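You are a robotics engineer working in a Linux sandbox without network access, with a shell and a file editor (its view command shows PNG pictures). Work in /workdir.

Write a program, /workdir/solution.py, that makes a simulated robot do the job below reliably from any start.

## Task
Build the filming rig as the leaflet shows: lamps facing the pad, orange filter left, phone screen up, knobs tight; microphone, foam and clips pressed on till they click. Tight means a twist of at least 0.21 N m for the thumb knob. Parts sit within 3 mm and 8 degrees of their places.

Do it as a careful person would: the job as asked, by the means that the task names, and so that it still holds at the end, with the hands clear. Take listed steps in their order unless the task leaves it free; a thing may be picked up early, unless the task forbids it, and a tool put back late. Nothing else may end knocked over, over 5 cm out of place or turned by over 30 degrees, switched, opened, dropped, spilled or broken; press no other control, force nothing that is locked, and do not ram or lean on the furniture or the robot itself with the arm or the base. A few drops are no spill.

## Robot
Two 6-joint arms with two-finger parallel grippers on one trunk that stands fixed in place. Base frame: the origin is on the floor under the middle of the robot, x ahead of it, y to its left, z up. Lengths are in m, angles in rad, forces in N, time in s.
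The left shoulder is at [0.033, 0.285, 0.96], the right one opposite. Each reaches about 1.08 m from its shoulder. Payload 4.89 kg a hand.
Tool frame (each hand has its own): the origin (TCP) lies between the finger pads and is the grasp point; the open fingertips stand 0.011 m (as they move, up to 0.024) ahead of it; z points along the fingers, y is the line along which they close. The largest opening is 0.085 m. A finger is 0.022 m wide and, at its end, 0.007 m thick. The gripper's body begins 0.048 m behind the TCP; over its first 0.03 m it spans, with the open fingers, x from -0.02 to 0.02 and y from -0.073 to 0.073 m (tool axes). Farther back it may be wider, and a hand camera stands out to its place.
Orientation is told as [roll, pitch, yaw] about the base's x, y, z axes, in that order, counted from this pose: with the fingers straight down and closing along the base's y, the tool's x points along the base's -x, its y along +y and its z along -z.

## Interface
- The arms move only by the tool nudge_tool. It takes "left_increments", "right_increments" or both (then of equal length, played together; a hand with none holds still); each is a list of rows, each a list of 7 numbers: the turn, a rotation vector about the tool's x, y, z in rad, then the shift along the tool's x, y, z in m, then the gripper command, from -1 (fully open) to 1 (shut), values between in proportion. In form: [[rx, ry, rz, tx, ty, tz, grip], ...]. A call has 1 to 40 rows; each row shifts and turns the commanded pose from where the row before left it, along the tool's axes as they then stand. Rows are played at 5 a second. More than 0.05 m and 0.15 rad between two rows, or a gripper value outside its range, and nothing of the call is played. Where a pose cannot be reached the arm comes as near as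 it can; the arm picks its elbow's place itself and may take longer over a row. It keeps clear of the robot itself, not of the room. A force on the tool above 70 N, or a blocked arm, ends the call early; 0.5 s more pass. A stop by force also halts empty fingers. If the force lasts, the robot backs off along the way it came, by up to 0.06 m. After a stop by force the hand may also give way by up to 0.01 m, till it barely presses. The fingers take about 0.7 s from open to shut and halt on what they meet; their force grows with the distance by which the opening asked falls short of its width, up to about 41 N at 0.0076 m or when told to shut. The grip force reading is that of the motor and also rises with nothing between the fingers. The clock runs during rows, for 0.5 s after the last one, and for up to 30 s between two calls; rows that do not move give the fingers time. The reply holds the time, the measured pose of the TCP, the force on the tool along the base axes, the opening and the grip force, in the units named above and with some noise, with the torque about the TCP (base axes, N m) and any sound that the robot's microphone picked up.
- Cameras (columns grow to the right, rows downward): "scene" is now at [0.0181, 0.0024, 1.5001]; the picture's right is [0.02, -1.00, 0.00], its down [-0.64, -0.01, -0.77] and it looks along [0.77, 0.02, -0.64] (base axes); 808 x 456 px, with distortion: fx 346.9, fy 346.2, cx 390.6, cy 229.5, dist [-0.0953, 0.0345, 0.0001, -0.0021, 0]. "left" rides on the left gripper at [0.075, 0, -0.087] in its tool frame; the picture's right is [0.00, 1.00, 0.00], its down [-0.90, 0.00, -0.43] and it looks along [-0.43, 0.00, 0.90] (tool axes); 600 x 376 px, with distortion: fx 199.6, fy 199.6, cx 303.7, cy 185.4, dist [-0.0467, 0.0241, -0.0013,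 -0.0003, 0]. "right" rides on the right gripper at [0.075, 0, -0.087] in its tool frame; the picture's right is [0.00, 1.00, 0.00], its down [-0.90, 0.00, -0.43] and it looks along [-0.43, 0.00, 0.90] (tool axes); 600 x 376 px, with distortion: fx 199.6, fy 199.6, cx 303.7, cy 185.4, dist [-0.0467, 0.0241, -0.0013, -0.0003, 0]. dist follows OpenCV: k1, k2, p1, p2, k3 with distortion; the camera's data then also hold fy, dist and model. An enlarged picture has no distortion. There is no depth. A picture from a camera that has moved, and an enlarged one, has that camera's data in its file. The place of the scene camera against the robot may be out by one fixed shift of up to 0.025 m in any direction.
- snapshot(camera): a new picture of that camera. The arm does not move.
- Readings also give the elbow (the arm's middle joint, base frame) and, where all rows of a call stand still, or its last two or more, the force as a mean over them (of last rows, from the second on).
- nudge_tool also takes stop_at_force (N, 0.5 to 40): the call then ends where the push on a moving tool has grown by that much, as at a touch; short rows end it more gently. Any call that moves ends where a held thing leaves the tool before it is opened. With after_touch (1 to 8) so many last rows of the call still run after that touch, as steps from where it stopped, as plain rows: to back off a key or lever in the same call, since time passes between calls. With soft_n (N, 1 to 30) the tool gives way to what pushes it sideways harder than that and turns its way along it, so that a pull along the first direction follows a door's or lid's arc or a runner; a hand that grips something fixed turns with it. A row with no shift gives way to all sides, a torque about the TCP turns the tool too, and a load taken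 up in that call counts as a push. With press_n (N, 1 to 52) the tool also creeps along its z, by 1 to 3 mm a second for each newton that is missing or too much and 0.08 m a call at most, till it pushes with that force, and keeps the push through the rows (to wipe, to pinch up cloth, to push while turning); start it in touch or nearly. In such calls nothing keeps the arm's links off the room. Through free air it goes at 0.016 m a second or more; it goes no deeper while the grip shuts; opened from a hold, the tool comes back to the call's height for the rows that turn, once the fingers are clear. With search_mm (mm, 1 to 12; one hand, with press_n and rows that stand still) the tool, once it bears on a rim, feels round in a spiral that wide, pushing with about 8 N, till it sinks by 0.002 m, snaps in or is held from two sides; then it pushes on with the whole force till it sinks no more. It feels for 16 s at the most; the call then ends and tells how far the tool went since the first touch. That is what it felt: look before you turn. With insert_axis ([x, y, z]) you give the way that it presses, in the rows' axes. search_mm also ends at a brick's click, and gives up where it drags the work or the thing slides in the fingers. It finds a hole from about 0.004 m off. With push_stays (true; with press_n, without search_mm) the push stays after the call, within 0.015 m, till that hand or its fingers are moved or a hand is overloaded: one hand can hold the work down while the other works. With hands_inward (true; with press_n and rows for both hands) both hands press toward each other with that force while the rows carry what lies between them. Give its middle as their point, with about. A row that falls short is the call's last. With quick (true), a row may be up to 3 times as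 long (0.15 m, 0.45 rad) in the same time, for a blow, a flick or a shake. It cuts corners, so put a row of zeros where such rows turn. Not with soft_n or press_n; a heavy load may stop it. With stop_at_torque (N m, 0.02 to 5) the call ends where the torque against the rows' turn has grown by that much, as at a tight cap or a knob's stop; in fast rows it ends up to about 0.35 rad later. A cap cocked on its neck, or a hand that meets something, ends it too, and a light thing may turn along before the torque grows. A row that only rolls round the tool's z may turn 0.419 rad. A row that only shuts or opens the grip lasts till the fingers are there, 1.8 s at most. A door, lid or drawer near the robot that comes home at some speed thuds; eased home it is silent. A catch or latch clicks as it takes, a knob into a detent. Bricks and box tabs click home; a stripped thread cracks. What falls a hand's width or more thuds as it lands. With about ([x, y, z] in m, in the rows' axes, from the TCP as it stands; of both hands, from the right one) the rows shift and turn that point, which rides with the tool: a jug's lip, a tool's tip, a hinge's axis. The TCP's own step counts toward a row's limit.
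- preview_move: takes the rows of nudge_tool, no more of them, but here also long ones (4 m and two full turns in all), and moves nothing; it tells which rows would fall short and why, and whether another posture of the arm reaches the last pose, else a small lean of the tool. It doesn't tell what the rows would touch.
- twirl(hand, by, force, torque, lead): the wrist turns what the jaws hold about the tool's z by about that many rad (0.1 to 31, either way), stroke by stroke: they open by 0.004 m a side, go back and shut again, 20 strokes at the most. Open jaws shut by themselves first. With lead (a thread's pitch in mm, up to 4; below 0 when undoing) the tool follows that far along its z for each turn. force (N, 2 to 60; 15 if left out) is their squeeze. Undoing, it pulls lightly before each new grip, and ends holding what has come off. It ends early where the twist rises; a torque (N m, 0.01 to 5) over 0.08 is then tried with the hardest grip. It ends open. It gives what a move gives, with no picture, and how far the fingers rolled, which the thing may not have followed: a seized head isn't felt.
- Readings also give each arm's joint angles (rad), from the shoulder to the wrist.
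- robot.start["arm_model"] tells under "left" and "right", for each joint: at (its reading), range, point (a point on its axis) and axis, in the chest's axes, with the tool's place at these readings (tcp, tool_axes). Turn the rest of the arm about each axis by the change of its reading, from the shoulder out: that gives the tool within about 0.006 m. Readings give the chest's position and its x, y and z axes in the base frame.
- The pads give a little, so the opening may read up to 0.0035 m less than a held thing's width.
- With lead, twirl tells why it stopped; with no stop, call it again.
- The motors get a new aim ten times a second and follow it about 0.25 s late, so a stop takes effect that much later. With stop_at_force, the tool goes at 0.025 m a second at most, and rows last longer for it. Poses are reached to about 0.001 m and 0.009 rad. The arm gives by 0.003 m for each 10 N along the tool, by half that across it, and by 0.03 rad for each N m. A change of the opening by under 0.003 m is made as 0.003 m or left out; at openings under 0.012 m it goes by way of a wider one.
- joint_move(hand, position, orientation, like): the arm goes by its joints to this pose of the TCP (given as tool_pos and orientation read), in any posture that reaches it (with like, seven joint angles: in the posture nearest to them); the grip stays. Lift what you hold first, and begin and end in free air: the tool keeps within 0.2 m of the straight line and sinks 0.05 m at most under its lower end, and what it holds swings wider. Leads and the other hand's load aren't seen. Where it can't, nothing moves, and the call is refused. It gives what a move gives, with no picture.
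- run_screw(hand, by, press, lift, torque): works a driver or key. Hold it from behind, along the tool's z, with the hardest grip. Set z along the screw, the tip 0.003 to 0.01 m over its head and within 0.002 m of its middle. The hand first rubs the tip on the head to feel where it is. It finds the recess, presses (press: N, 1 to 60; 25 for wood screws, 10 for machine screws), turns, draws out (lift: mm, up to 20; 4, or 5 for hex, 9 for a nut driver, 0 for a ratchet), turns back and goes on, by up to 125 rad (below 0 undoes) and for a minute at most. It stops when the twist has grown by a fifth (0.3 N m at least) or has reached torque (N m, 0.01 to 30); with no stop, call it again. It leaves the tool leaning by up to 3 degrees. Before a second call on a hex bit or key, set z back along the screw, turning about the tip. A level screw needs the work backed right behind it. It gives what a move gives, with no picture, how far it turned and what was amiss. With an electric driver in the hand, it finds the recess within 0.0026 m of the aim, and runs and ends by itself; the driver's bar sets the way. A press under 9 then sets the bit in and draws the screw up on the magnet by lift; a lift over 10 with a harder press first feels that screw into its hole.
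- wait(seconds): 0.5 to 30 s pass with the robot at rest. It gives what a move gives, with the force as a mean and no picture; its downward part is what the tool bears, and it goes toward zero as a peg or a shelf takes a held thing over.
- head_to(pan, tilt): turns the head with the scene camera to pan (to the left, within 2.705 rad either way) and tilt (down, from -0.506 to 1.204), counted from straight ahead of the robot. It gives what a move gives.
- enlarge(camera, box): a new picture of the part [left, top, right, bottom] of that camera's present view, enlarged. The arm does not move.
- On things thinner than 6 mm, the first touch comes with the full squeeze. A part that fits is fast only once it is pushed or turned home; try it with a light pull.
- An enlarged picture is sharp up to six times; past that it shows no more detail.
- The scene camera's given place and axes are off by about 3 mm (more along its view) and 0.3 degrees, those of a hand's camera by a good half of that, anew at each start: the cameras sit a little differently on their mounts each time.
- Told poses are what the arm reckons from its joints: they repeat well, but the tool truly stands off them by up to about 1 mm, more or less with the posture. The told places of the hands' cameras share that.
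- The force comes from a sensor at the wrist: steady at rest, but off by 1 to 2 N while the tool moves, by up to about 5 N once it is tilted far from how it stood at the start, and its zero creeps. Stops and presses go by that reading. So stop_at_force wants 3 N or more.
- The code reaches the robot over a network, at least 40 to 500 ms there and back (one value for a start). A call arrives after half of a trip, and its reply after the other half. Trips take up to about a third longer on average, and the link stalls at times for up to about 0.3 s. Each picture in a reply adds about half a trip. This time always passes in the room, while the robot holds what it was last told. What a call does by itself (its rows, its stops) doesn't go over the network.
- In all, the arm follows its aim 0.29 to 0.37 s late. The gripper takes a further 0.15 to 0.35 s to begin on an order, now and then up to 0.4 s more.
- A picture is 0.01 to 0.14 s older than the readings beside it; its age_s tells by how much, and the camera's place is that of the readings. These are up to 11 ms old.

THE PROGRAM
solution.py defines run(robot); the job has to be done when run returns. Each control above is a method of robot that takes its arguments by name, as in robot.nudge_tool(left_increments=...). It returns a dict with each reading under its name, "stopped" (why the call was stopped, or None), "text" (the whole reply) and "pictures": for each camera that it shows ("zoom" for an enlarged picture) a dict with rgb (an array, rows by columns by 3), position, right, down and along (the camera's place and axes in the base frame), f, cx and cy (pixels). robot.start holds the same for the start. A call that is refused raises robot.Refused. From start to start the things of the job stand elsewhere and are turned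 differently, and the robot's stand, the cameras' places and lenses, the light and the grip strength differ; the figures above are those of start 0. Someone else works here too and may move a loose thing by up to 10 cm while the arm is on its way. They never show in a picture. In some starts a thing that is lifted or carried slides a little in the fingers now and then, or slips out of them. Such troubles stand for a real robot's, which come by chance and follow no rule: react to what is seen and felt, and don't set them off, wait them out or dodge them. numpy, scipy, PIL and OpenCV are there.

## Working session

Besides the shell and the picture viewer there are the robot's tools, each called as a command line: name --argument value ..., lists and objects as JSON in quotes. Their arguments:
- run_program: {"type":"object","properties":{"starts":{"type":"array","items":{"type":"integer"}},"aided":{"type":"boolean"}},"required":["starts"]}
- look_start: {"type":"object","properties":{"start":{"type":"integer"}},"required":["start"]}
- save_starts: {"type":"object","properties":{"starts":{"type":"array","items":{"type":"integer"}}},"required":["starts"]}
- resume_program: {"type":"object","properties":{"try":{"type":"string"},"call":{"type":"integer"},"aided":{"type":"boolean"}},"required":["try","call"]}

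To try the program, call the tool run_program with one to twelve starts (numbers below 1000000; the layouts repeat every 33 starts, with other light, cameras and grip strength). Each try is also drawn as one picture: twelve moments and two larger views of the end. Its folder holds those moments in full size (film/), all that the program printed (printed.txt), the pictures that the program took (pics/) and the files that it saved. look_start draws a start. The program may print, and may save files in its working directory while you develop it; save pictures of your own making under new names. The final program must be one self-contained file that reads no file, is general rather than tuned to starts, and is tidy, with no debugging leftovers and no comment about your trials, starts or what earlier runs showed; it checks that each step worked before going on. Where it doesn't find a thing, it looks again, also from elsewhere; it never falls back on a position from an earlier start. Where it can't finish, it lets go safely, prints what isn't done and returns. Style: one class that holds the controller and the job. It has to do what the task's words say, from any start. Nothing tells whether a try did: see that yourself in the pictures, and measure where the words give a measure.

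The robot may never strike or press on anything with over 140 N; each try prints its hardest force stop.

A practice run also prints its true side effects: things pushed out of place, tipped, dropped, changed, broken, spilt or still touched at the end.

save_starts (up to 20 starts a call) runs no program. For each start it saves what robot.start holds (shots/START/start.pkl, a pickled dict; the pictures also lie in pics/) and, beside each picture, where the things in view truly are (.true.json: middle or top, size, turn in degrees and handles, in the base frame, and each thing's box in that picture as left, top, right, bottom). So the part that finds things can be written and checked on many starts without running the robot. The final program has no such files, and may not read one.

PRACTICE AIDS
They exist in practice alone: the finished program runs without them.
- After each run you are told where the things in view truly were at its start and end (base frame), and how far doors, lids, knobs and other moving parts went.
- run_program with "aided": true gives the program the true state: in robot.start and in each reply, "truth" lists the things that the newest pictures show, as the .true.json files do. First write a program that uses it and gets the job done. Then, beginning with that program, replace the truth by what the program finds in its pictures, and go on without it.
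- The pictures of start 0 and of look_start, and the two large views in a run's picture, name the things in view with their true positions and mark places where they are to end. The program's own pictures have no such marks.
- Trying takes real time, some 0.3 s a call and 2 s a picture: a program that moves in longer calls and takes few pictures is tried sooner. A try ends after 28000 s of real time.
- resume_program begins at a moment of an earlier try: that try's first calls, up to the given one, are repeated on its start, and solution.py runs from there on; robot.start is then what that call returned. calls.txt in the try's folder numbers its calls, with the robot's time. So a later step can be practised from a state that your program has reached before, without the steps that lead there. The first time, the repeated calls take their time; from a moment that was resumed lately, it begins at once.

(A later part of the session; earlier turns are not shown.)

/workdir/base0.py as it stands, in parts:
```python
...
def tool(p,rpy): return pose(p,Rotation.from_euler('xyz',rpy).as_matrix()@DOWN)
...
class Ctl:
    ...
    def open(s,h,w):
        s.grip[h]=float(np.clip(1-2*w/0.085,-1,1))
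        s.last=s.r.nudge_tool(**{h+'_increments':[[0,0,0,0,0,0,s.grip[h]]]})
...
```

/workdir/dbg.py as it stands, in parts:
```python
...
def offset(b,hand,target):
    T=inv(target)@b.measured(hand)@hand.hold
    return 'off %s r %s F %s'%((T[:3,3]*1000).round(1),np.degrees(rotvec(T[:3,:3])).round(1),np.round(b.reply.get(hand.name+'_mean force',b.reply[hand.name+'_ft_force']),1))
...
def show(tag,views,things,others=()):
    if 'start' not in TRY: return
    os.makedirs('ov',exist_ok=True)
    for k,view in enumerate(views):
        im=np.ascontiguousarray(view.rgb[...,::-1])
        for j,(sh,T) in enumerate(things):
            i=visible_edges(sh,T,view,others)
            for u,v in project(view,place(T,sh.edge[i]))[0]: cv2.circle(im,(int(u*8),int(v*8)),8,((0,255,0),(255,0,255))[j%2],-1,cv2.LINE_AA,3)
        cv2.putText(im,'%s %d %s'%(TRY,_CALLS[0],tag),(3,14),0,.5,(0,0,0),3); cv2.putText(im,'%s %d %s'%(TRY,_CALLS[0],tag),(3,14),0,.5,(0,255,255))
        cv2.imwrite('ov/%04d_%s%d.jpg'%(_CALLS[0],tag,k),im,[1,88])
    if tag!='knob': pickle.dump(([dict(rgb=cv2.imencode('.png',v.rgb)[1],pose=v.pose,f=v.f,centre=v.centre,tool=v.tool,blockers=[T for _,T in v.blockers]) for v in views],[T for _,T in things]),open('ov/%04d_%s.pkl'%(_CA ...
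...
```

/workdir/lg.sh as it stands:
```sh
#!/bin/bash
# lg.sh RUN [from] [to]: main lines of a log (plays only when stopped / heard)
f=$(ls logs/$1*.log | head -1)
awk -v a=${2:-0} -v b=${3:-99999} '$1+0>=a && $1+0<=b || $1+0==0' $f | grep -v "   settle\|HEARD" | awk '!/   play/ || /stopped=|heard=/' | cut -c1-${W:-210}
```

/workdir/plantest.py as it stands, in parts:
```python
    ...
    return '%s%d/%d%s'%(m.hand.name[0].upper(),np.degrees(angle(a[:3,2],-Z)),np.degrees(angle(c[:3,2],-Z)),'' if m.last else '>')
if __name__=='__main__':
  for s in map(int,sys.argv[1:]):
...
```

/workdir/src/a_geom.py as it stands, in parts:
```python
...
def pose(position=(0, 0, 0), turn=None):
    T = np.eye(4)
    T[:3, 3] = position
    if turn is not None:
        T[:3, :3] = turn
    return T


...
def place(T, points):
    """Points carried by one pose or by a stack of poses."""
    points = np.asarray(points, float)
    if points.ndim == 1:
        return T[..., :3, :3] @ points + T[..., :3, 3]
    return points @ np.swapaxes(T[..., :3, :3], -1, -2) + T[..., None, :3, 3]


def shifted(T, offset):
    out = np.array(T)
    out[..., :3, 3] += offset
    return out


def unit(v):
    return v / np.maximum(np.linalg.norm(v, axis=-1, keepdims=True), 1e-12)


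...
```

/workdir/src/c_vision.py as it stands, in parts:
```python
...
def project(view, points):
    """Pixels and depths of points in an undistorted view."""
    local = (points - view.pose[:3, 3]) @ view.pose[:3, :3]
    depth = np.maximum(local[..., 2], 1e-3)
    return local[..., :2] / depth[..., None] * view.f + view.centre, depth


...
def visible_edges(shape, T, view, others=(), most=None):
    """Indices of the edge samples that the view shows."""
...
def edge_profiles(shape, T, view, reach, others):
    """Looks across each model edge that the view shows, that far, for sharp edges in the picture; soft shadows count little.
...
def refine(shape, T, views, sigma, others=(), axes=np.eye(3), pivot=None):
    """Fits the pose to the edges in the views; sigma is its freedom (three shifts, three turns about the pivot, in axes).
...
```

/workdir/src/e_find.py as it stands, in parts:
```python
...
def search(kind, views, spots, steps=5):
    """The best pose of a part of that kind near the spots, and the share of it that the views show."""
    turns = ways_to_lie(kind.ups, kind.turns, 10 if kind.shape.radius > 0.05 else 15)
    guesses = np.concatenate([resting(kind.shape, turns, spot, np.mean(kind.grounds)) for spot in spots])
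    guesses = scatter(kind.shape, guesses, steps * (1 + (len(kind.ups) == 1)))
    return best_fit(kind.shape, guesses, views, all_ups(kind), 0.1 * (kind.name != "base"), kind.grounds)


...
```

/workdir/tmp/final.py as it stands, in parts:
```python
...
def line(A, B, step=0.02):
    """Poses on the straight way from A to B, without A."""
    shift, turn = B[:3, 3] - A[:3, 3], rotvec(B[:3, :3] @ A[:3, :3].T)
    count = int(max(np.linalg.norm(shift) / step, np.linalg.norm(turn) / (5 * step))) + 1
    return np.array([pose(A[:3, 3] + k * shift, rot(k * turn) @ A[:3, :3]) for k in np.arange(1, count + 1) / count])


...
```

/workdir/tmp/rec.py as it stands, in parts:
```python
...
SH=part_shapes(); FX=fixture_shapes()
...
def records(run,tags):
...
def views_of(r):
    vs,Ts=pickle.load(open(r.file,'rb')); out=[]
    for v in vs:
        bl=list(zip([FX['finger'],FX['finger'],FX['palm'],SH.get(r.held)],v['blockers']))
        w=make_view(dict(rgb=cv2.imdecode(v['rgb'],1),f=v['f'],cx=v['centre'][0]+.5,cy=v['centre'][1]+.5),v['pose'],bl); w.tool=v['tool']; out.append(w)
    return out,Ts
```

```bash
cd /workdir && cat > tmp/bundle.py <<'EOF'
from rec import *
def matches(shape,T,v,oth,reach=.6*MM):
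    P=edge_profiles(shape,T,v,reach,oth)
    if not P: return None
    p=P[0]; k=(p.strength*np.exp(-.7*(p.offset/np.maximum(reach,2*p.grain[:,None]))**2)).argmax(1); r=np.arange(len(k))
    off,st=p.offset[r,k],p.strength[r,k]
    good=(st>.5)&(np.abs(off)<np.maximum(.5*MM,1.5*p.grain))
    if good.sum()<25: return None
    cam=inv(v.pose); q=place(cam,p.points+off[:,None]*p.normals)[good]; n=(p.normals@cam[:3,:3].T)[good]
    return Record(model=place(inv(T),p.points)[good],ray=q/q[:,2:],n=n,w=(p.weight*st)[good]**.5/np.hypot(.15*MM,.5*p.grain[good])/4,tool=v.tool,mount=inv(v.tool)@v.pose)
def collect(run,last=10**9):
    R=[r for r in records(run,['host','base']) if r.kind=='base' and r.n<last]; T0=views_of(R[0])[1][0]; out=[]
    for r in R:
        if r.tag=='base' and r is not R[0]: continue
        V,T=views_of(r); oth=[(SH['pad'],T0@pose((0,-.01,.009)))] if r.held not in(None,'pad') else []
        for v in V:
            F,s=refine(SH['base'],T0,[v],[.002,.002,.002,.006,.006,.01],oth); m=matches(SH['base'],F,v,oth)
            if m and s>.6: m.name='%d %s'%(r.n,r.held); out.append(m)
    V,T=views_of(Record(file=R[0].file.replace('base','survey'),held=None))
    for k,v in enumerate(V):
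        if len(visible_edges(SH['base'],T0,v))<250: continue
        F,s=refine(SH['base'],T0,[v],[.002,.002,.002,.006,.006,.01]); m=matches(SH['base'],F,v,())
        if m and s>.6: m.name='survey %d'%k; out.append(m)
    return T0,out
from scipy.optimize import least_squares
def mv(x): return pose(x[:3]*MM,rot(x[3:6]*MM))
if __name__=='__main__':
  for run in sys.argv[1:]:
    T0,M=collect(run); mounts=[]
    for m in M:
        k=[i for i,a in enumerate(mounts) if np.abs(a-m.mount).max()<1e-5]
        if not k: mounts.append(m.mount)
        m.h=k[0] if k else len(mounts)-1
    def res(x,ms,free,per=False):
        out=[]
        for i,m in enumerate(ms):
            c=x[6+7*m.h:13+7*m.h]
            T=shifted(T0@mv(x[:6]),x[20+3*i:23+3*i]*MM)
            p=place(inv(m.tool@m.mount@mv(c))@T,m.model); p[:,:2]*=1+c[6]*MM
            out.append(np.sum((p-m.ray*p[:,2:])*np.c_[m.n[:,:2],0*m.w],1)/np.linalg.norm(m.n[:,:2],axis=1)*m.w)
        return np.concatenate(out+[x/free])
    print(run,len(M),'views')
    for label,cam in (('none',[1e-3]*7),('rot',[1e-3]*3+[10]*3+[1e-3]),('pose',[3]*3+[10]*3+[1e-3]),('all',[3]*3+[10]*3+[20])):
        free=np.array([5,5,5,5,5,20]+cam*2+[.4]*3*len(M))
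        s=least_squares(res,np.zeros(len(free)),args=(M,free),x_scale=free); x=s.x
        print(' ',label,'cost %.0f'%(2*s.cost),'base',x[:6].round(1),'z %.1f'%(1000*T0[2,3]+x[2]),'cam0',x[6:13].round(1),'cam1',x[13:20].round(1),'view rms',x[20:].reshape(-1,3).std(0).round(2))
    print('  ',[(m.name,m.h,*x[20+3*i:23+3*i].round(1).tolist()) for i,m in enumerate(M)])
EOF
cd tmp && OMP_NUM_THREADS=1 python bundle.py 020_start0 020_start26 020_start3 020_start2 020_start7 020_start1 019_start15 2>&1 | cut -c1-700
```

```text
020_start0 18 views
  none cost 683 base [-1.5 -0.3  1.1 -2.2 -1.8 -0.1] z 741.5 cam0 [ 0. -0. -0.  0.  0.  0. -0.] cam1 [ 0. -0. -0.  0.  0.  0. -0.] view rms [1.18 1.02 0.45]
  rot cost 442 base [-2.  -0.3  0.6 -1.7  0.8  1.6] z 741.0 cam0 [ 0.  -0.  -0.   5.9  4.6 -0.5 -0. ] cam1 [ 0.  -0.  -0.   3.1  2.6 -0.8 -0. ] view rms [0.58 0.47 0.21]
  pose cost 403 base [-2.1 -0.   0.9 -1.5  0.1  1.4] z 741.3 cam0 [ 0.9 -1.2 -0.5  1.6  2.7 -0.6  0. ] cam1 [ 1.3 -0.8 -0.6  0.5 -0.9 -1.3 -0. ] view rms [0.47 0.33 0.22]
  all cost 395 base [-2.1 -0.1  0.8 -3.  -0.   1.3] z 741.3 cam0 [ 1.2 -1.1 -1.6  2.4  1.4 -0.8  5.8] cam1 [ 1.3 -1.1  0.9 -0.2 -0.8 -1.2 -4.8] view rms [0.46 0.33 0.17]
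   [('38 None', 0, 0.6, -0.0, -0.1), ('38 None', 0, 1.4, -0.3, -0.0), ('56 pad', 0, 0.0, -0.5, -0.2), ('56 pad', 0, -0.3, -0.6, 0.0), ('127 microphone', 1, 0.2, 0.2, -0.2), ('127 microphone', 1, -0.2, 0.1, 0.2), ('140 microphone', 1, 0.0, 0.3, 0.2), ('140 microphone', 1, -0.3, 0.1, -0.1), ('226 microphone', 1, 0.1, 0.3, -0.3), ('226 microphone', 1, -0.3, 0.1, -0.2), ('survey 1', 1, -0.2, 0.6, 0.1), ('survey 2', 1, 0.0, 0.4, -0.2), ('survey 3', 1, -0.1, -0.1, -0.0), ('survey 4', 1, 0.0, 0.3, 0.3), ('survey 7', 1, 0.0, -0.2, 0.2), ('survey 8', 1, -1.0, 0.1, 0.0), ('survey 9', 0, 0.1, -0.4, 0.2), ('survey 12', 0, -0.3, -0.4, 0.2)]
020_start26 18 views
  none cost 624 base [ 1.2  1.4  0.5  1.8 -0.6  0.2] z 740.9 cam0 [-0. -0. -0.  0. -0. -0. -0.] cam1 [-0.  0. -0. -0. -0. -0. -0.] view rms [0.92 1.06 0.63]
  rot cost 463 base [ 1.6  1.5  0.6  3.6 -0.7 -0.9] z 741.0 cam0 [-0.  -0.  -0.   3.1 -4.  -0.7  0. ] cam1 [ 0.   0.  -0.  -1.8 -4.1 -0.4 -0. ] view rms [0.64 0.58 0.48]
  pose cost 423 base [1.5 1.3 1.1 4.  0.  0.4] z 741.5 cam0 [-0.7 -0.7 -0.7  0.1 -1.2 -1.   0. ] cam1 [ 0.9  0.5 -0.7 -1.6 -6.  -1.9 -0. ] view rms [0.53 0.39 0.51]
  all cost 423 base [ 1.5  1.3  1.2  3.8 -0.   0.4] z 741.6 cam0 [-0.7 -0.6 -0.9  0.2 -1.3 -1.   0.6] cam1 [ 0.9  0.5 -0.6 -1.7 -5.9 -1.8 -0.9] view rms [0.53 0.39 0.51]
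   [('38 None', 0, -0.8, 0.4, -0.4), ('38 None', 0, -0.2, 0.6, -0.2), ('142 pad', 0, -0.0, 0.3, -0.1), ('142 pad', 0, -0.6, 0.1, -0.1), ('170 microphone', 1, -0.3, -0.4, 0.7), ('170 microphone', 1, 0.5, -0.3, -0.3), ('182 microphone', 1, -0.4, -0.4, 1.1), ('182 microphone', 1, 1.0, -0.1, -0.7), ('472 lamp', 0, 0.1, 0.4, 1.3), ('472 lamp', 0, -0.4, 0.4, -0.2), ('541 lamp', 0, 0.3, 0.2, -0.3), ('541 lamp', 0, 0.0, 0.3, -0.2), ('556 lamp', 0, 0.4, 0.1, -0.3), ('556 lamp', 0, -0.1, 0.2, -0.3), ('survey 3', 1, 1.2, -0.7, -0.1), ('survey 8', 1, -0.4, -0.6, -0.2), ('survey 12', 0, 0.2, -0.5, 0.3), ('survey 13', 0, -0.6, -0.3, 0.1)]
020_start3 20 views
  none cost 662 base [-0.5  0.7  0.1 -0.8  0.1  3.9] z 740.3 cam0 [ 0. -0. -0.  0.  0. -0.  0.] cam1 [ 0.  0. -0. -0.  0.  0. -0.] view rms [0.34 0.79 0.46]
  rot cost 522 base [-0.4  0.8  0.1 -0.3  0.1  5. ] z 740.2 cam0 [-0.  -0.  -0.   1.9  2.6 -4.3  0. ] cam1 [ 0.   0.  -0.  -0.6  1.   3.  -0. ] view rms [0.36 0.55 0.39]
  pose cost 506 base [-0.4  0.7 -0.3  0.3 -0.5  3.8] z 739.8 cam0 [-0.5 -0.5  0.3  0.3  3.3 -2.8  0. ] cam1 [ 1.   0.2  0.4  0.3 -1.6  3.2  0. ] view rms [0.3  0.55 0.39]
  all cost 506 base [-0.4  0.7 -0.3  0.4 -0.5  3.8] z 739.8 cam0 [-0.5 -0.5  0.3  0.3  3.2 -2.8  0.3] cam1 [ 1.   0.2  0.2  0.3 -1.6  3.3  0.7] view rms [0.3  0.54 0.39]
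   [('38 None', 0, 0.0, -0.5, -0.1), ('38 None', 0, 0.2, 0.1, -0.6), ('55 pad', 0, 0.6, -0.3, -0.1), ('55 pad', 0, 0.2, -0.4, -0.5), ('68 pad', 0, 0.3, -0.1, 0.0), ('68 pad', 0, 0.2, -0.4, -0.2), ('109 microphone', 1, 0.2, -0.4, -0.3), ('109 microphone', 1, 0.1, -0.4, -0.2), ('122 microphone', 1, 0.0, -0.2, -0.2), ('122 microphone', 1, -0.0, -0.2, -0.2), ('267 lamp', 0, -0.8, -0.3, 1.2), ('267 lamp', 0, -0.5, -0.3, -0.1), ('298 lamp', 1, 0.1, 0.4, 0.1), ('298 lamp', 1, -0.1, -0.3, 0.0), ('survey 1', 1, -0.1, 1.0, 0.6), ('survey 2', 1, -0.4, 0.3, -0.0), ('survey 3', 1, -0.1, 0.6, -0.1), ('survey 4', 1, 0.2, 1.7, 0.1), ('survey 9', 0, -0.1, -0.1, 0.5), ('survey 12', 0, -0.0, -0.3, 0.1)]
020_start2 24 views
  none cost 819 base [-0.9 -1.1 -0.1 -1.5  0.7  1.2] z 740.4 cam0 [ 0. -0. -0.  0.  0. -0. -0.] cam1 [-0. -0. -0.  0. -0.  0. -0.] view rms [1.14 0.74 0.42]
  rot cost 544 base [-1.2 -1.1 -0.6 -0.5  0.7  4.2] z 740.0 cam0 [ 0.  -0.  -0.   5.3  2.3 -3.4 -0. ] cam1 [-0.  -0.  -0.   5.6  0.2 -2.4  0. ] view rms [0.31 0.43 0.38]
  pose cost 516 base [-1.3 -0.9 -0.8 -0.8  0.5  3.7] z 739.8 cam0 [ 0.5 -0.8 -0.   2.7  0.9 -3.3 -0. ] cam1 [-0.9 -0.7  0.   3.8  2.6 -1.1  0. ] view rms [0.24 0.35 0.38]
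  all cost 516 base [-1.3 -0.9 -0.8 -0.7  0.5  3.7] z 739.8 cam0 [ 0.5 -0.8  0.   2.7  0.9 -3.3 -0.2] cam1 [-0.9 -0.7 -0.1  3.9  2.6 -1.1  0.5] view rms [0.24 0.35 0.38]
   [('38 None', 0, -0.3, -0.4, 0.3), ('38 None', 0, -0.2, 0.2, 0.1), ('57 pad', 0, -0.0, 0.1, 0.0), ('57 pad', 0, -0.1, -0.2, -0.1), ('67 pad', 0, -0.0, 0.0, -0.1), ('67 pad', 0, 0.2, -0.4, -0.3), ('127 microphone', 1, -0.1, -0.2, -0.1), ('127 microphone', 1, -0.3, -0.0, 0.0), ('140 microphone', 1, -0.1, -0.1, -0.0), ('140 microphone', 1, -0.2, -0.2, 0.1), ('199 lamp', 0, 0.2, 0.2, 1.2), ('199 lamp', 0, -0.0, -0.4, -0.3), ('231 lamp', 0, 0.2, -0.1, -0.7), ('231 lamp', 0, 0.0, -0.2, 0.1), ('382 upright', 0, -0.1, -0.4, -0.7), ('382 upright', 0, 0.3, -0.3, -0.1), ('451 upright', 1, -0.3, 0.2, -0.1), ('451 upright', 1, -0.3, 0.5, 0.1), ('survey 1', 1, 0.3, 0.8, 0.2), ('survey 2', 1, 0.5, 0.3, -
020_start7 25 views
  none cost 555 base [ 0.4  0.5  0.8 -0.4  1.3  2.2] z 741.3 cam0 [ 0. -0. -0.  0.  0.  0. -0.] cam1 [-0.  0.  0. -0.  0.  0.  0.] view rms [0.3  0.61 0.46]
  rot cost 502 base [ 0.6  0.3  0.8 -1.5 -0.3  0.3] z 741.3 cam0 [ 0.   0.  -0.   0.2  1.4  2.8 -0. ] cam1 [-0.   0.   0.  -3.1  0.8  2.4  0. ] view rms [0.29 0.29 0.43]
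  pose cost 483 base [ 0.6  0.2  0.5 -0.  -0.2 -0. ] z 741.0 cam0 [ 0.5  0.  -0.   0.2 -0.1  2.7 -0. ] cam1 [-0.3  0.5  0.8 -0.8  1.3  2.8  0. ] view rms [0.24 0.26 0.39]
  all cost 458 base [ 0.6  0.2  0.3  0.6  0.5 -0.5] z 740.8 cam0 [ 0.6 -0.1  0.8  0.1 -0.3  2.9 -2.8] cam1 [-0.1  0.6 -0.9 -0.5  0.1  3.1 10.3] view rms [0.26 0.27 0.27]
   [('39 None', 0, -0.1, -0.3, 0.2), ('39 None', 0, -0.3, -0.2, -0.1), ('58 pad', 1, 0.2, -0.0, -0.2), ('58 pad', 1, -0.0, -0.0, -0.0), ('70 pad', 1, 0.3, -0.3, -0.1), ('70 pad', 1, -0.1, 0.1, -0.0), ('110 microphone', 0, 0.1, 0.3, -0.2), ('110 microphone', 0, -0.1, 0.2, -0.4), ('127 microphone', 0, 0.2, 0.1, 0.4), ('127 microphone', 0, 0.2, 0.4, -0.3), ('197 lamp', 1, 0.2, -0.2, -0.2), ('197 lamp', 1, -0.7, -0.1, 0.1), ('223 lamp', 1, -0.2, -0.6, -0.6), ('223 lamp', 1, -0.6, -0.3, 0.6), ('365 upright', 0, -0.2, -0.2, 0.1), ('365 upright', 0, -0.0, 0.0, 0.0), ('403 upright', 1, 0.1, 0.1, 0.3), ('403 upright', 1, 0.3, 0.2, -0.1), ('419 upright', 1, 0.2, 0.2, 0.5), ('419 upright', 1, 0.3, 0.1,
020_start1 19 views
  none cost 503 base [-0.8 -0.4  0.4 -1.3  0.3  1.3] z 740.8 cam0 [ 0. -0. -0. -0.  0. -0.  0.] cam1 [ 0. -0.  0.  0.  0.  0. -0.] view rms [0.47 1.04 0.28]
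  rot cost 393 base [-0.9 -0.4  0.2 -1.8  2.   0.2] z 740.7 cam0 [ 0.  -0.  -0.  -0.5  3.   1.1 -0. ] cam1 [0.  0.  0.  0.4 2.7 3.2 0. ] view rms [0.42 0.6  0.27]
  pose cost 374 base [-1.1 -0.4 -0.3 -0.5  1.8 -0.5] z 740.1 cam0 [ 0.6 -1.1  0.3 -3.5  1.6  1.4  0. ] cam1 [ 0.7 -0.1  0.7  0.7  0.8  3.  -0. ] view rms [0.38 0.49 0.26]
  all cost 370 base [-1.1 -0.4 -0.5 -1.1  1.6 -0.7] z 740.0 cam0 [ 0.7 -1.1 -0.2 -3.2  1.   1.5  3.9] cam1 [ 0.7 -0.2  1.1  0.5  0.7  3.2 -1.2] view rms [0.36 0.49 0.25]
   [('38 None', 0, -0.4, -0.8, -0.3), ('38 None', 0, -0.8, -0.1, -0.0), ('100 pad', 0, 0.2, -0.3, 0.2), ('100 pad', 0, -0.0, -0.7, 0.3), ('114 pad', 0, -0.1, -0.3, 0.1), ('114 pad', 0, -0.1, -0.7, 0.3), ('183 microphone', 1, -0.3, -0.0, 0.1), ('183 microphone', 1, -0.1, 0.7, -0.1), ('239 lamp', 1, 0.5, 0.2, -0.4), ('239 lamp', 1, 0.1, 0.2, 0.2), ('270 lamp', 0, 0.8, -0.3, -0.3), ('270 lamp', 0, 0.4, -0.5, -0.4), ('survey 1', 1, 0.1, 0.8, 0.4), ('survey 2', 1, -0.4, 0.3, -0.3), ('survey 3', 1, 0.2, -0.2, 0.1), ('survey 4', 1, 0.4, 0.6, 0.2), ('survey 7', 1, -0.2, 0.7, -0.1), ('survey 8', 1, -0.4, 0.3, -0.3), ('survey 12', 0, 0.0, 0.1, 0.2)]
Traceback (most recent call last):
  File "/workdir/tmp/bundle.py", line 29, in <module>
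    T0,M=collect(run); mounts=[]
         ~~~~~~~^^^^^
  File "/workdir/tmp/bundle.py", line 19, in collect
    V,T=views_of(Record(file=R[0].file.replace('base','survey'),held=None))
        ~~~~~~~~^^^^^^^^^^^^^^^^^^^^^^^^^^^^^^^^^^^^^^^^^^^^^^^^^^^^^^^^^^^
  File "/workdir/tmp/rec.py", line 27, in views_of
    w=make_view(dict(rgb=cv2.imdecode(v['rgb'],1),f=v['f'],cx=v['centre'][0]+.5,cy=v['centre'][1]+.5),v['pose'],bl); w.tool=v['tool']; out.append(w)
  File "rig", line 465, in make_view
    cover(view, shape.solids, T)
                ^^^^^^^^^^^^
AttributeError: 'NoneType' object has no attribute 'solids'
```

```bash
cd /workdir && cat > tmp/inerr.py <<'EOF'
from rec import *
rings=[0*Z,0*Z]+[size*MM*rot(np.radians(b)*Z)@X for size in (.8,1.6) for b in (0,180,60,240,120,300)]
rows=[]
for run in sys.argv[1:]:
    R=records(run,['host','hold'])
    for l in open(f'/workdir/logs/{run}.log'):
        m=re.match(r'\s*(\d+)\s+\d+ +IN (\d+) (\d+) short (\S+) off \[(.*?)\]',l)
        if not m: continue
        n,k,short,off=int(m[1]),int(m[2]),float(m[4]),np.array(m[5].split(),float)*MM
        hold=[r for r in R if r.tag=='hold' and r.n<n][-1]; host=[r for r in R if r.tag=='host' and r.n<n][-1]
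        if hold.kind not in('microphone','foam','pad','battery'): continue
        V,T=views_of(hold); H=inv(V[0].tool)@T[0]; part=T[0]
        V,T=views_of(host); T=T[0]; sh=SH[host.kind]
        pt=np.array({'pad':(*PAD_AT,12),'microphone':(*RING_AT,25),'foam':(0,0,88),'battery':(-6,0,49)}[hold.kind])*MM
        oth=[(SH['pad'],T@pose((0,-.01,.009)))] if hold.kind=='microphone' else []
        F,s=refine(sh,T,V,[.002,.002,.001,.006,.006,.01],oth,pivot=pt)
        tool=part@inv(H)
        d=(place(T,pt)-place(F,pt)); dz=d[2]; d=d+T[:3,:3]@rings[k]; dfl=part[:3,:3]@off; d[2]=dfl[2]=0
        fx=unit(np.cross(tool[:3,1],-Z)); B=np.array([fx,np.cross(-Z,fx)])
        rows.append((hold.kind,run,n,k,short,'aim',(1000*B@d).round(1),'deflect',(1000*B@dfl).round(1),'sum',(1000*B@(d+dfl)).round(1),'tilt %.0f'%np.degrees(np.arctan2(fx@tool[:3,2],-tool[2,2])),'s %.2f'%s,'dz %.1f'%(1000*dz)))
for r in sorted(rows,key=lambda r:r[:3]):
    if not(r[1]=='020_start0' and r[0]=='microphone'): print(*r)
EOF
cd tmp && OMP_NUM_THREADS=1 python inerr.py 020_start0 020_start26 020_start3 020_start2 020_start7 020_start1 019_start15 2>&1 | cut -c1-200
```

```text
battery 019_start15 205 0 0.2 aim [-0.1  0. ] deflect [0.3 0.2] sum [0.2 0.2] tilt 0 s 0.97 dz -0.1
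battery 019_start15 236 0 -0.2 aim [ 0. -0.] deflect [ 0.1 -0.3] sum [ 0.1 -0.3] tilt 0 s 0.95 dz -0.0
battery 020_start1 313 0 -0.7 aim [ 0. -0.] deflect [-0.5  0.1] sum [-0.5  0.1] tilt 1 s 0.92 dz -0.0
battery 020_start1 355 0 -0.9 aim [0. 0.] deflect [-0.4  0.1] sum [-0.4  0.1] tilt 0 s 0.92 dz -0.0
battery 020_start2 275 0 0.2 aim [0. 0.] deflect [0.2 0.3] sum [0.2 0.3] tilt 0 s 0.92 dz 0.0
battery 020_start2 299 0 -0.8 aim [-0.  -0.1] deflect [-0.1 -0.2] sum [-0.1 -0.3] tilt 0 s 0.95 dz -0.2
battery 020_start26 685 0 -1.0 aim [-0. -0.] deflect [ 0.3 -0.4] sum [ 0.3 -0.4] tilt -0 s 0.93 dz -0.1
battery 020_start26 726 0 -0.6 aim [ 0. -0.] deflect [-0.1 -0. ] sum [-0.1 -0. ] tilt -0 s 0.91 dz -0.1
battery 020_start3 335 0 23.1 aim [-0.1 -0. ] deflect [-0.2 -0.6] sum [-0.3 -0.6] tilt 1 s 0.91 dz -0.1
battery 020_start3 351 1 23.5 aim [-0. -0.] deflect [-0. -1.] sum [-0.1 -1. ] tilt 0 s 0.91 dz 0.1
battery 020_start3 358 2 -0.6 aim [-0.   0.8] deflect [-0.3  0.1] sum [-0.3  0.9] tilt 0 s 0.91 dz 0.1
battery 020_start7 256 0 -0.3 aim [-0.  0.] deflect [0.4 0.4] sum [0.4 0.4] tilt -46 s 0.89 dz 0.0
battery 020_start7 288 0 0.3 aim [0. 0.] deflect [-0.2 -0.1] sum [-0.2 -0.1] tilt -29 s 0.92 dz 0.0
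foam 019_start15 120 0 -0.7 aim [ 0. -0.] deflect [-0.5 -0.7] sum [-0.5 -0.7] tilt 1 s 0.96 dz 0.1
foam 020_start1 219 0 -0.8 aim [0.1 0. ] deflect [0.5 0.5] sum [0.6 0.6] tilt -16 s 0.90 dz -0.1
foam 020_start2 178 0 13.8 aim [-0.   0.1] deflect [ 0.2 -0.9] sum [ 0.2 -0.8] tilt -45 s 0.98 dz -0.1
foam 020_start2 179 0 -0.8 aim [-0.   0.1] deflect [ 0.6 -1.1] sum [ 0.6 -1. ] tilt -45 s 0.98 dz -0.1
foam 020_start26 268 0 -7.4 aim [ 0.1 -0. ] deflect [-0.  -0.3] sum [ 0.  -0.3] tilt -55 s 0.94 dz -0.0
foam 020_start26 376 0 15.7 aim [-0.  0.] deflect [-0.4 -0.2] sum [-0.4 -0.2] tilt 59 s 0.85 dz 0.5
foam 020_start26 386 1 16.6 aim [-0.1 -0. ] deflect [-0.5 -0.5] sum [-0.5 -0.5] tilt 59 s 0.85 dz 0.4
foam 020_start26 392 2 17.0 aim [ 0.4 -0.6] deflect [-0.4 -0.1] sum [ 0.  -0.8] tilt 58 s 0.85 dz 0.4
foam 020_start26 400 3 17.5 aim [-0.6  0.6] deflect [ 0.2 -1. ] sum [-0.4 -0.3] tilt 58 s 0.85 dz 0.4
foam 020_start26 410 4 17.0 aim [-0.3 -0.8] deflect [-0.2  0.5] sum [-0.5 -0.3] tilt 58 s 0.85 dz 0.4
foam 020_start26 418 5 18.4 aim [0.2 0.8] deflect [-0.4 -0.5] sum [-0.2  0.2] tilt 58 s 0.85 dz 0.4
foam 020_start26 424 6 18.0 aim [-0.9 -0.1] deflect [-0.  -0.2] sum [-0.9 -0.4] tilt 58 s 0.85 dz 0.4
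foam 020_start26 436 7 18.9 aim [0.7 0.1] deflect [-0.5 -0. ] sum [0.3 0.1] tilt 57 s 0.85 dz 0.4
foam 020_start26 451 8 8.0 aim [ 1.1 -1.2] deflect [-0.8 -0.5] sum [ 0.3 -1.7] tilt 57 s 0.90 dz -0.1
foam 020_start26 452 8 2.5 aim [ 1.1 -1.2] deflect [-2.3 -0.8] sum [-1.2 -2. ] tilt 57 s 0.90 dz -0.1
foam 020_start3 194 0 16.2 aim [-0.   0.1] deflect [-0.4  0.2] sum [-0.5  0.4] tilt 15 s 0.89 dz -0.5
foam 020_start3 205 1 16.5 aim [-0.   0.1] deflect [-0.2  0.1] sum [-0.2  0.2] tilt 15 s 0.91 dz -0.3
foam 020_start3 215 2 16.3 aim [0.7 0.5] deflect [-0.6  0.4] sum [0.1 0.9] tilt 15 s 0.91 dz -0.3
foam 020_start3 223 3 16.7 aim [-0.7 -0.3] deflect [-0.1  0.1] sum [-0.8 -0.2] tilt 16 s 0.91 dz -0.3
foam 020_start3 233 4 17.3 aim [ 0.7 -0.3] deflect [-0.1  0.3] sum [0.6 0. ] tilt 16 s 0.91 dz -0.3
foam 020_start3 245 5 15.2 aim [-0.7  0.5] deflect [0.  0.4] sum [-0.7  0.9] tilt 16 s 0.91 dz -0.3
foam 020_start3 246 5 0.7 aim [-0.7  0.5] deflect [-0.1  1. ] sum [-0.8  1.5] tilt 16 s 0.91 dz -0.3
foam 020_start7 176 0 14.7 aim [-0.  0.] deflect [-0.   0.2] sum [-0.   0.2] tilt 2 s 0.90 dz -0.0
foam 020_start7 177 0 -1.2 aim [-0.  0.] deflect [0.5 0.8] sum [0.5 0.8] tilt 2 s 0.90 dz -0.0
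microphone 019_start15 87 0 1.0 aim [0. 0.] deflect [-0.4 -0.3] sum [-0.4 -0.3] tilt -0 s 0.81 dz -0.3
microphone 020_start1 188 0 0.7 aim [-0.  0.] deflect [-0.8  0. ] sum [-0.8  0. ] tilt -14 s 0.88 dz -0.0
microphone 020_start2 134 0 13.4 aim [ 0.1 -0.4] deflect [1.2 0.5] sum [1.2 0.1] tilt 0 s 0.90 dz -0.0
microphone 020_start2 148 1 0.9 aim [ 0.2 -0.5] deflect [0.5 0.2] sum [ 0.7 -0.3] tilt -0 s 0.89 dz 0.4
microphone 020_start26 176 0 15.7 aim [-0.1  0. ] deflect [-0.2 -0.1] sum [-0.2 -0.1] tilt -45 s 0.89 dz -0.2
microphone 020_start26 188 1 15.6 aim [-0.1  0. ] deflect [-0.1 -0.2] sum [-0.2 -0.2] tilt -46 s 0.90 dz -0.2
microphone 020_start26 195 2 15.7 aim [ 0.2 -0.7] deflect [-0.3 -0. ] sum [-0.1 -0.7] tilt -47 s 0.90 dz -0.2
microphone 020_start26 203 3 15.5 aim [-0.4  0.8] deflect [ 0.2 -0.1] sum [-0.2  0.7] tilt -47 s 0.90 dz -0.2
microphone 020_start26 211 4 15.7 aim [-0.6 -0.6] deflect [0.1 0.1] sum [-0.6 -0.5] tilt -47 s 0.90 dz -0.2
microphone 020_start26 218 5 13.8 aim [0.4 0.6] deflect [0.5 0.1] sum [0.9 0.7] tilt -47 s 0.90 dz -0.2
microphone 020_start26 225 6 13.7 aim [-0.9  0.2] deflect [ 1.  -0.1] sum [0.1 0.1] tilt -47 s 0.90 dz -0.2
microphone 020_start26 235 7 1.3 aim [ 0.7 -0.1] deflect [-0.3  0.1] sum [0.4 0. ] tilt -45 s 0.90 dz -0.2
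microphone 020_start3 116 0 14.3 aim [0.  0.1] deflect [-0.9  0.6] sum [-0.8  0.7] tilt 0 s 0.88 dz 0.0
microphone 020_start3 133 1 14.3 aim [-0. -0.] deflect [-0.7  0.5] sum [-0.8  0.5] tilt 0 s 0.87 dz -0.0
microphone 020_start3 142 2 14.2 aim [0.5 0.6] deflect [-1.2  0.3] sum [-0.7  0.9] tilt 0 s 0.87 dz -0.0
microphone 020_start3 149 3 13.7 aim [-0.5 -0.6] deflect [-0.8  1.2] sum [-1.4  0.6] tilt 0 s 0.87 dz -0.0
microphone 020_start3 159 4 14.6 aim [ 0.8 -0.2] deflect [-1.1  0.6] sum [-0.3  0.4] tilt 0 s 0.87 dz -0.0
microphone 020_start3 166 5 1.3 aim [-0.8  0.1] deflect [-0.4  0.4] sum [-1.2  0.5] tilt 0 s 0.87 dz -0.0
microphone 020_start7 121 0 12.6 aim [ 1.  -0.2] deflect [-0.5  1. ] sum [0.5 0.8] tilt 0 s 0.73 dz 0.7
microphone 020_start7 141 1 12.2 aim [0.7 0.1] deflect [-0.8  0.8] sum [-0.   0.9] tilt 1 s 0.79 dz 0.1
microphone 020_start7 142 1 0.3 aim [0.7 0.1] deflect [-0.7  0.4] sum [0.  0.5] tilt 1 s 0.79 dz 0.1
pad 019_start15 59 0 -0.4 aim [-0.  -0.1] deflect [ 0.1 -0.3] sum [ 0.1 -0.4] tilt -0 s 0.91 dz -0.2
pad 020_start0 61 0 0.2 aim [-0. -0.] deflect [-0.1 -0.1] sum [-0.1 -0.1] tilt -0 s 0.90 dz -0.0
pad 020_start1 108 0 2.5 aim [-0.   0.1] deflect [ 1.3 -0.3] sum [ 1.3 -0.3] tilt -15 s 0.86 dz 0.1
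pad 020_start1 122 1 2.0 aim [-0.  0.] deflect [ 0.6 -0.3] sum [ 0.6 -0.3] tilt -15 s 0.87 dz 0.1
pad 020_start2 61 0 4.0 aim [ 0.1 -0. ] deflect [0.5 0.4] sum [0.7 0.4] tilt 0 s 0.88 dz 0.1
pad 020_start2 79 1 4.0 aim [-0. -0.] deflect [0.8 0.4] sum [0.8 0.4] tilt 1 s 0.87 dz 0.1
pad 020_start2 92 2 4.9 aim [-0.   0.8] deflect [0.5 0.2] sum [0.5 1. ] tilt 1 s 0.87 dz 0.1
pad 020_start2 98 3 5.1 aim [-0.  -0.8] deflect [-0.2  0.1] sum [-0.2 -0.7] tilt 0 s 0.87 dz 0.1
pad 020_start2 104 4 0.3 aim [0.7 0.4] deflect [0.1 0.4] sum [0.8 0.8] tilt 0 s 0.87 dz 0.1
pad 020_start26 148 0 0.4 aim [ 0.8 -0.1] deflect [-0.5  0. ] sum [ 0.3 -0.1] tilt -14 s 0.85 dz -0.0
pad 020_start3 62 0 5.3 aim [0. 0.] deflect [-0.5  0.7] sum [-0.4  0.7] tilt 0 s 0.94 dz -0.1
pad 020_start3 75 1 4.1 aim [-0.  0.] deflect [-0.  -0.3] sum [-0.1 -0.2] tilt 0 s 0.92 dz -0.1
pad 020_start3 82 2 4.9 aim [-0.   0.8] deflect [-0.1  0.4] sum [-0.2  1.3] tilt 0 s 0.92 dz -0.1
pad 020_start3 88 3 0.2 aim [-0.  -0.8] deflect [-0.2  0.1] sum [-0.2 -0.7] tilt -0 s 0.92 dz -0.1
pad 020_start7 64 0 5.2 aim [ 0. -0.] deflect [-0.  -0.3] sum [-0.  -0.3] tilt -0 s 0.88 dz 0.0
pad 020_start7 77 1 5.1 aim [0.1 0. ] deflect [-0.2 -0.2] sum [-0.2 -0.2] tilt -0 s 0.90 dz 0.0
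pad 020_start7 90 2 0.2 aim [0.1 0.8] deflect [0.2 0.3] sum [0.3 1.1] tilt -0 s 0.90 dz 0.0
```

```bash
cd /workdir && cat > tmp/holds.py <<'EOF'
from rec import *
def ov(v,items,label):
    im=np.ascontiguousarray(v.rgb[...,::-1])
    for (sh,T),c in zip(items,((0,255,0),(255,0,255),(0,255,255))):
        i=visible_edges(sh,T,v)
        for u,w in project(v,place(T,sh.edge[i]))[0]: cv2.circle(im,(int(u*8),int(w*8)),9,c,-1,cv2.LINE_AA,3)
    cv2.putText(im,label,(3,16),0,.55,(0,0,0),3); cv2.putText(im,label,(3,16),0,.55,(0,255,255))
    return im
def sheet(ims,cols,out='/workdir/tmp/m.jpg',scale=1):
    ims=ims+[0*ims[0]]*(-len(ims)%cols)
    cv2.imwrite(out,cv2.resize(np.vstack([np.hstack(ims[i:i+cols]) for i in range(0,len(ims),cols)]),None,fx=scale,fy=scale,interpolation=cv2.INTER_AREA),[1,88])
if __name__=='__main__':
  ims=[]
  for run in ('020_start1','020_start7','020_start26','020_start2','019_start15'):
    for r in records(run,['hold']):
        d=np.array(re.search(r'd \[(.*?)\]',r.line)[1].split(),float); q=np.array(re.search(r' r \[(.*?)\]',r.line)[1].split(),float)
        if np.abs(d).max()<2.5 and np.abs(q).max()<3: continue
        V,T=views_of(r); v=V[0]; sh=SH[r.kind]; H=inv(v.tool)@T[0]
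        R0=rot(-np.radians(q))@H[:3,:3]; N=v.tool@pose(place(H,sh.middle)-d*MM-R0@sh.middle,R0)
        print(run,r.n,r.kind,r.line[:90]); ims.append(ov(v,[(sh,N),(sh,T[0])],'%s %d %s'%(run[4:],r.n,r.kind)))
  sheet(ims[:12],3)
EOF
cd tmp && OMP_NUM_THREADS=1 python holds.py; cd ..; W=220 ./lg.sh 020_start3 362 372;  W=200 ./lg.sh 020_start26 776 790
```

```text
020_start1 372 blue filter [0.66 0.93 0.92 0.92] d [-44.7   0.1  -2. ] r [ -0.1 -83.8   0.1] open 3.5
020_start7 60 pad [0.74 0.94 0.94 0.94] d [-0.2  0.1  2.9] r [-0.  -0.1 -0.1] open 58.0
020_start7 167 foam [0.43 0.82 0.93 0.97] d [0.1 0.  6.6] r [ 0.  -1.6  0. ] open 29.6
020_start7 483 bridge [0.14 0.53 0.49 0.37] d [-21.6  -0.   -1.8] r [-0.  58.2 -0. ] open 0.0
020_start26 255 foam [0.45 0.57 0.48 0.6 ] d [-5.9  0.1 19.4] r [-0.   8.3 -0. ] open 25.5
020_start26 543 lamp [0.63 0.99 0.75 0.88] d [ 0.5 -0.   2.1] r [ 0.1 -4.1  0.1] open 39.9
020_start26 673 battery [0.5  0.73 0.72 0.71] d [-11.7  -0.1  14.6] r [0.  3.7 0.1] open 11.0
020_start26 679 battery [0.6  0.68 0.87 0.69] d [  7.   -0.2 -12.9] r [ 0.1 -3.3 -0.1] open 11.0
019_start15 720 clip [0.92 0.96 0.99] d [-4.2 -0.  -0. ] r [ -0.1 -28.4   0.2] open 70.7
   0     0 ==== checkpoint base real 9 cpu 5
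 366   797 inspect battery support 0.75 of [0.75 0.75] d [-0.4  0.5 -0.8] r [-0.2  0.3 -0.1] at [614. 328. 745.] up [ 1. -0.  0.] low 739.2
 366   797 PLAN left battery 2.07 right 1 tilt [59.78 30.69] w 26.70
 370   816 TROUBLE battery the arm was held up on its way
 370   816 ==== checkpoint battery real 568 cpu 67
 371   818 TROUBLE battery the arm was held up on its way
 371   818 ==== checkpoint battery real 569 cpu 68
 372   820 TROUBLE battery the arm was held up on its way
 372   820 ==== checkpoint battery real 570 cpu 68
   0     0 ==== checkpoint base real 7 cpu 6
 776  2046 pick orange filter left gap 23.1 support 0.88 d [-0.9  1.2 -0. ] r [ 0.1 -0.  -0.2]
 782  2059 hold [0.88 0.92 0.85 0.91] d [0.1 0.1 0.1] r [-0.1 -0.1  0.1] open 3.0
 783  2064    play left 14 {} miss [0.2 0.6 0.4] [ 0.1 -0.   0. ] F [-0.9  0.3  0.3] open 0.0 stopped=stopped in row 13 (left hand): the held thing left the tool; the commanded pose is now the measure
 783  2064 TROUBLE orange filter the arm was held up on its way
 783  2064 ==== checkpoint orange filter real 1329 cpu 343
```

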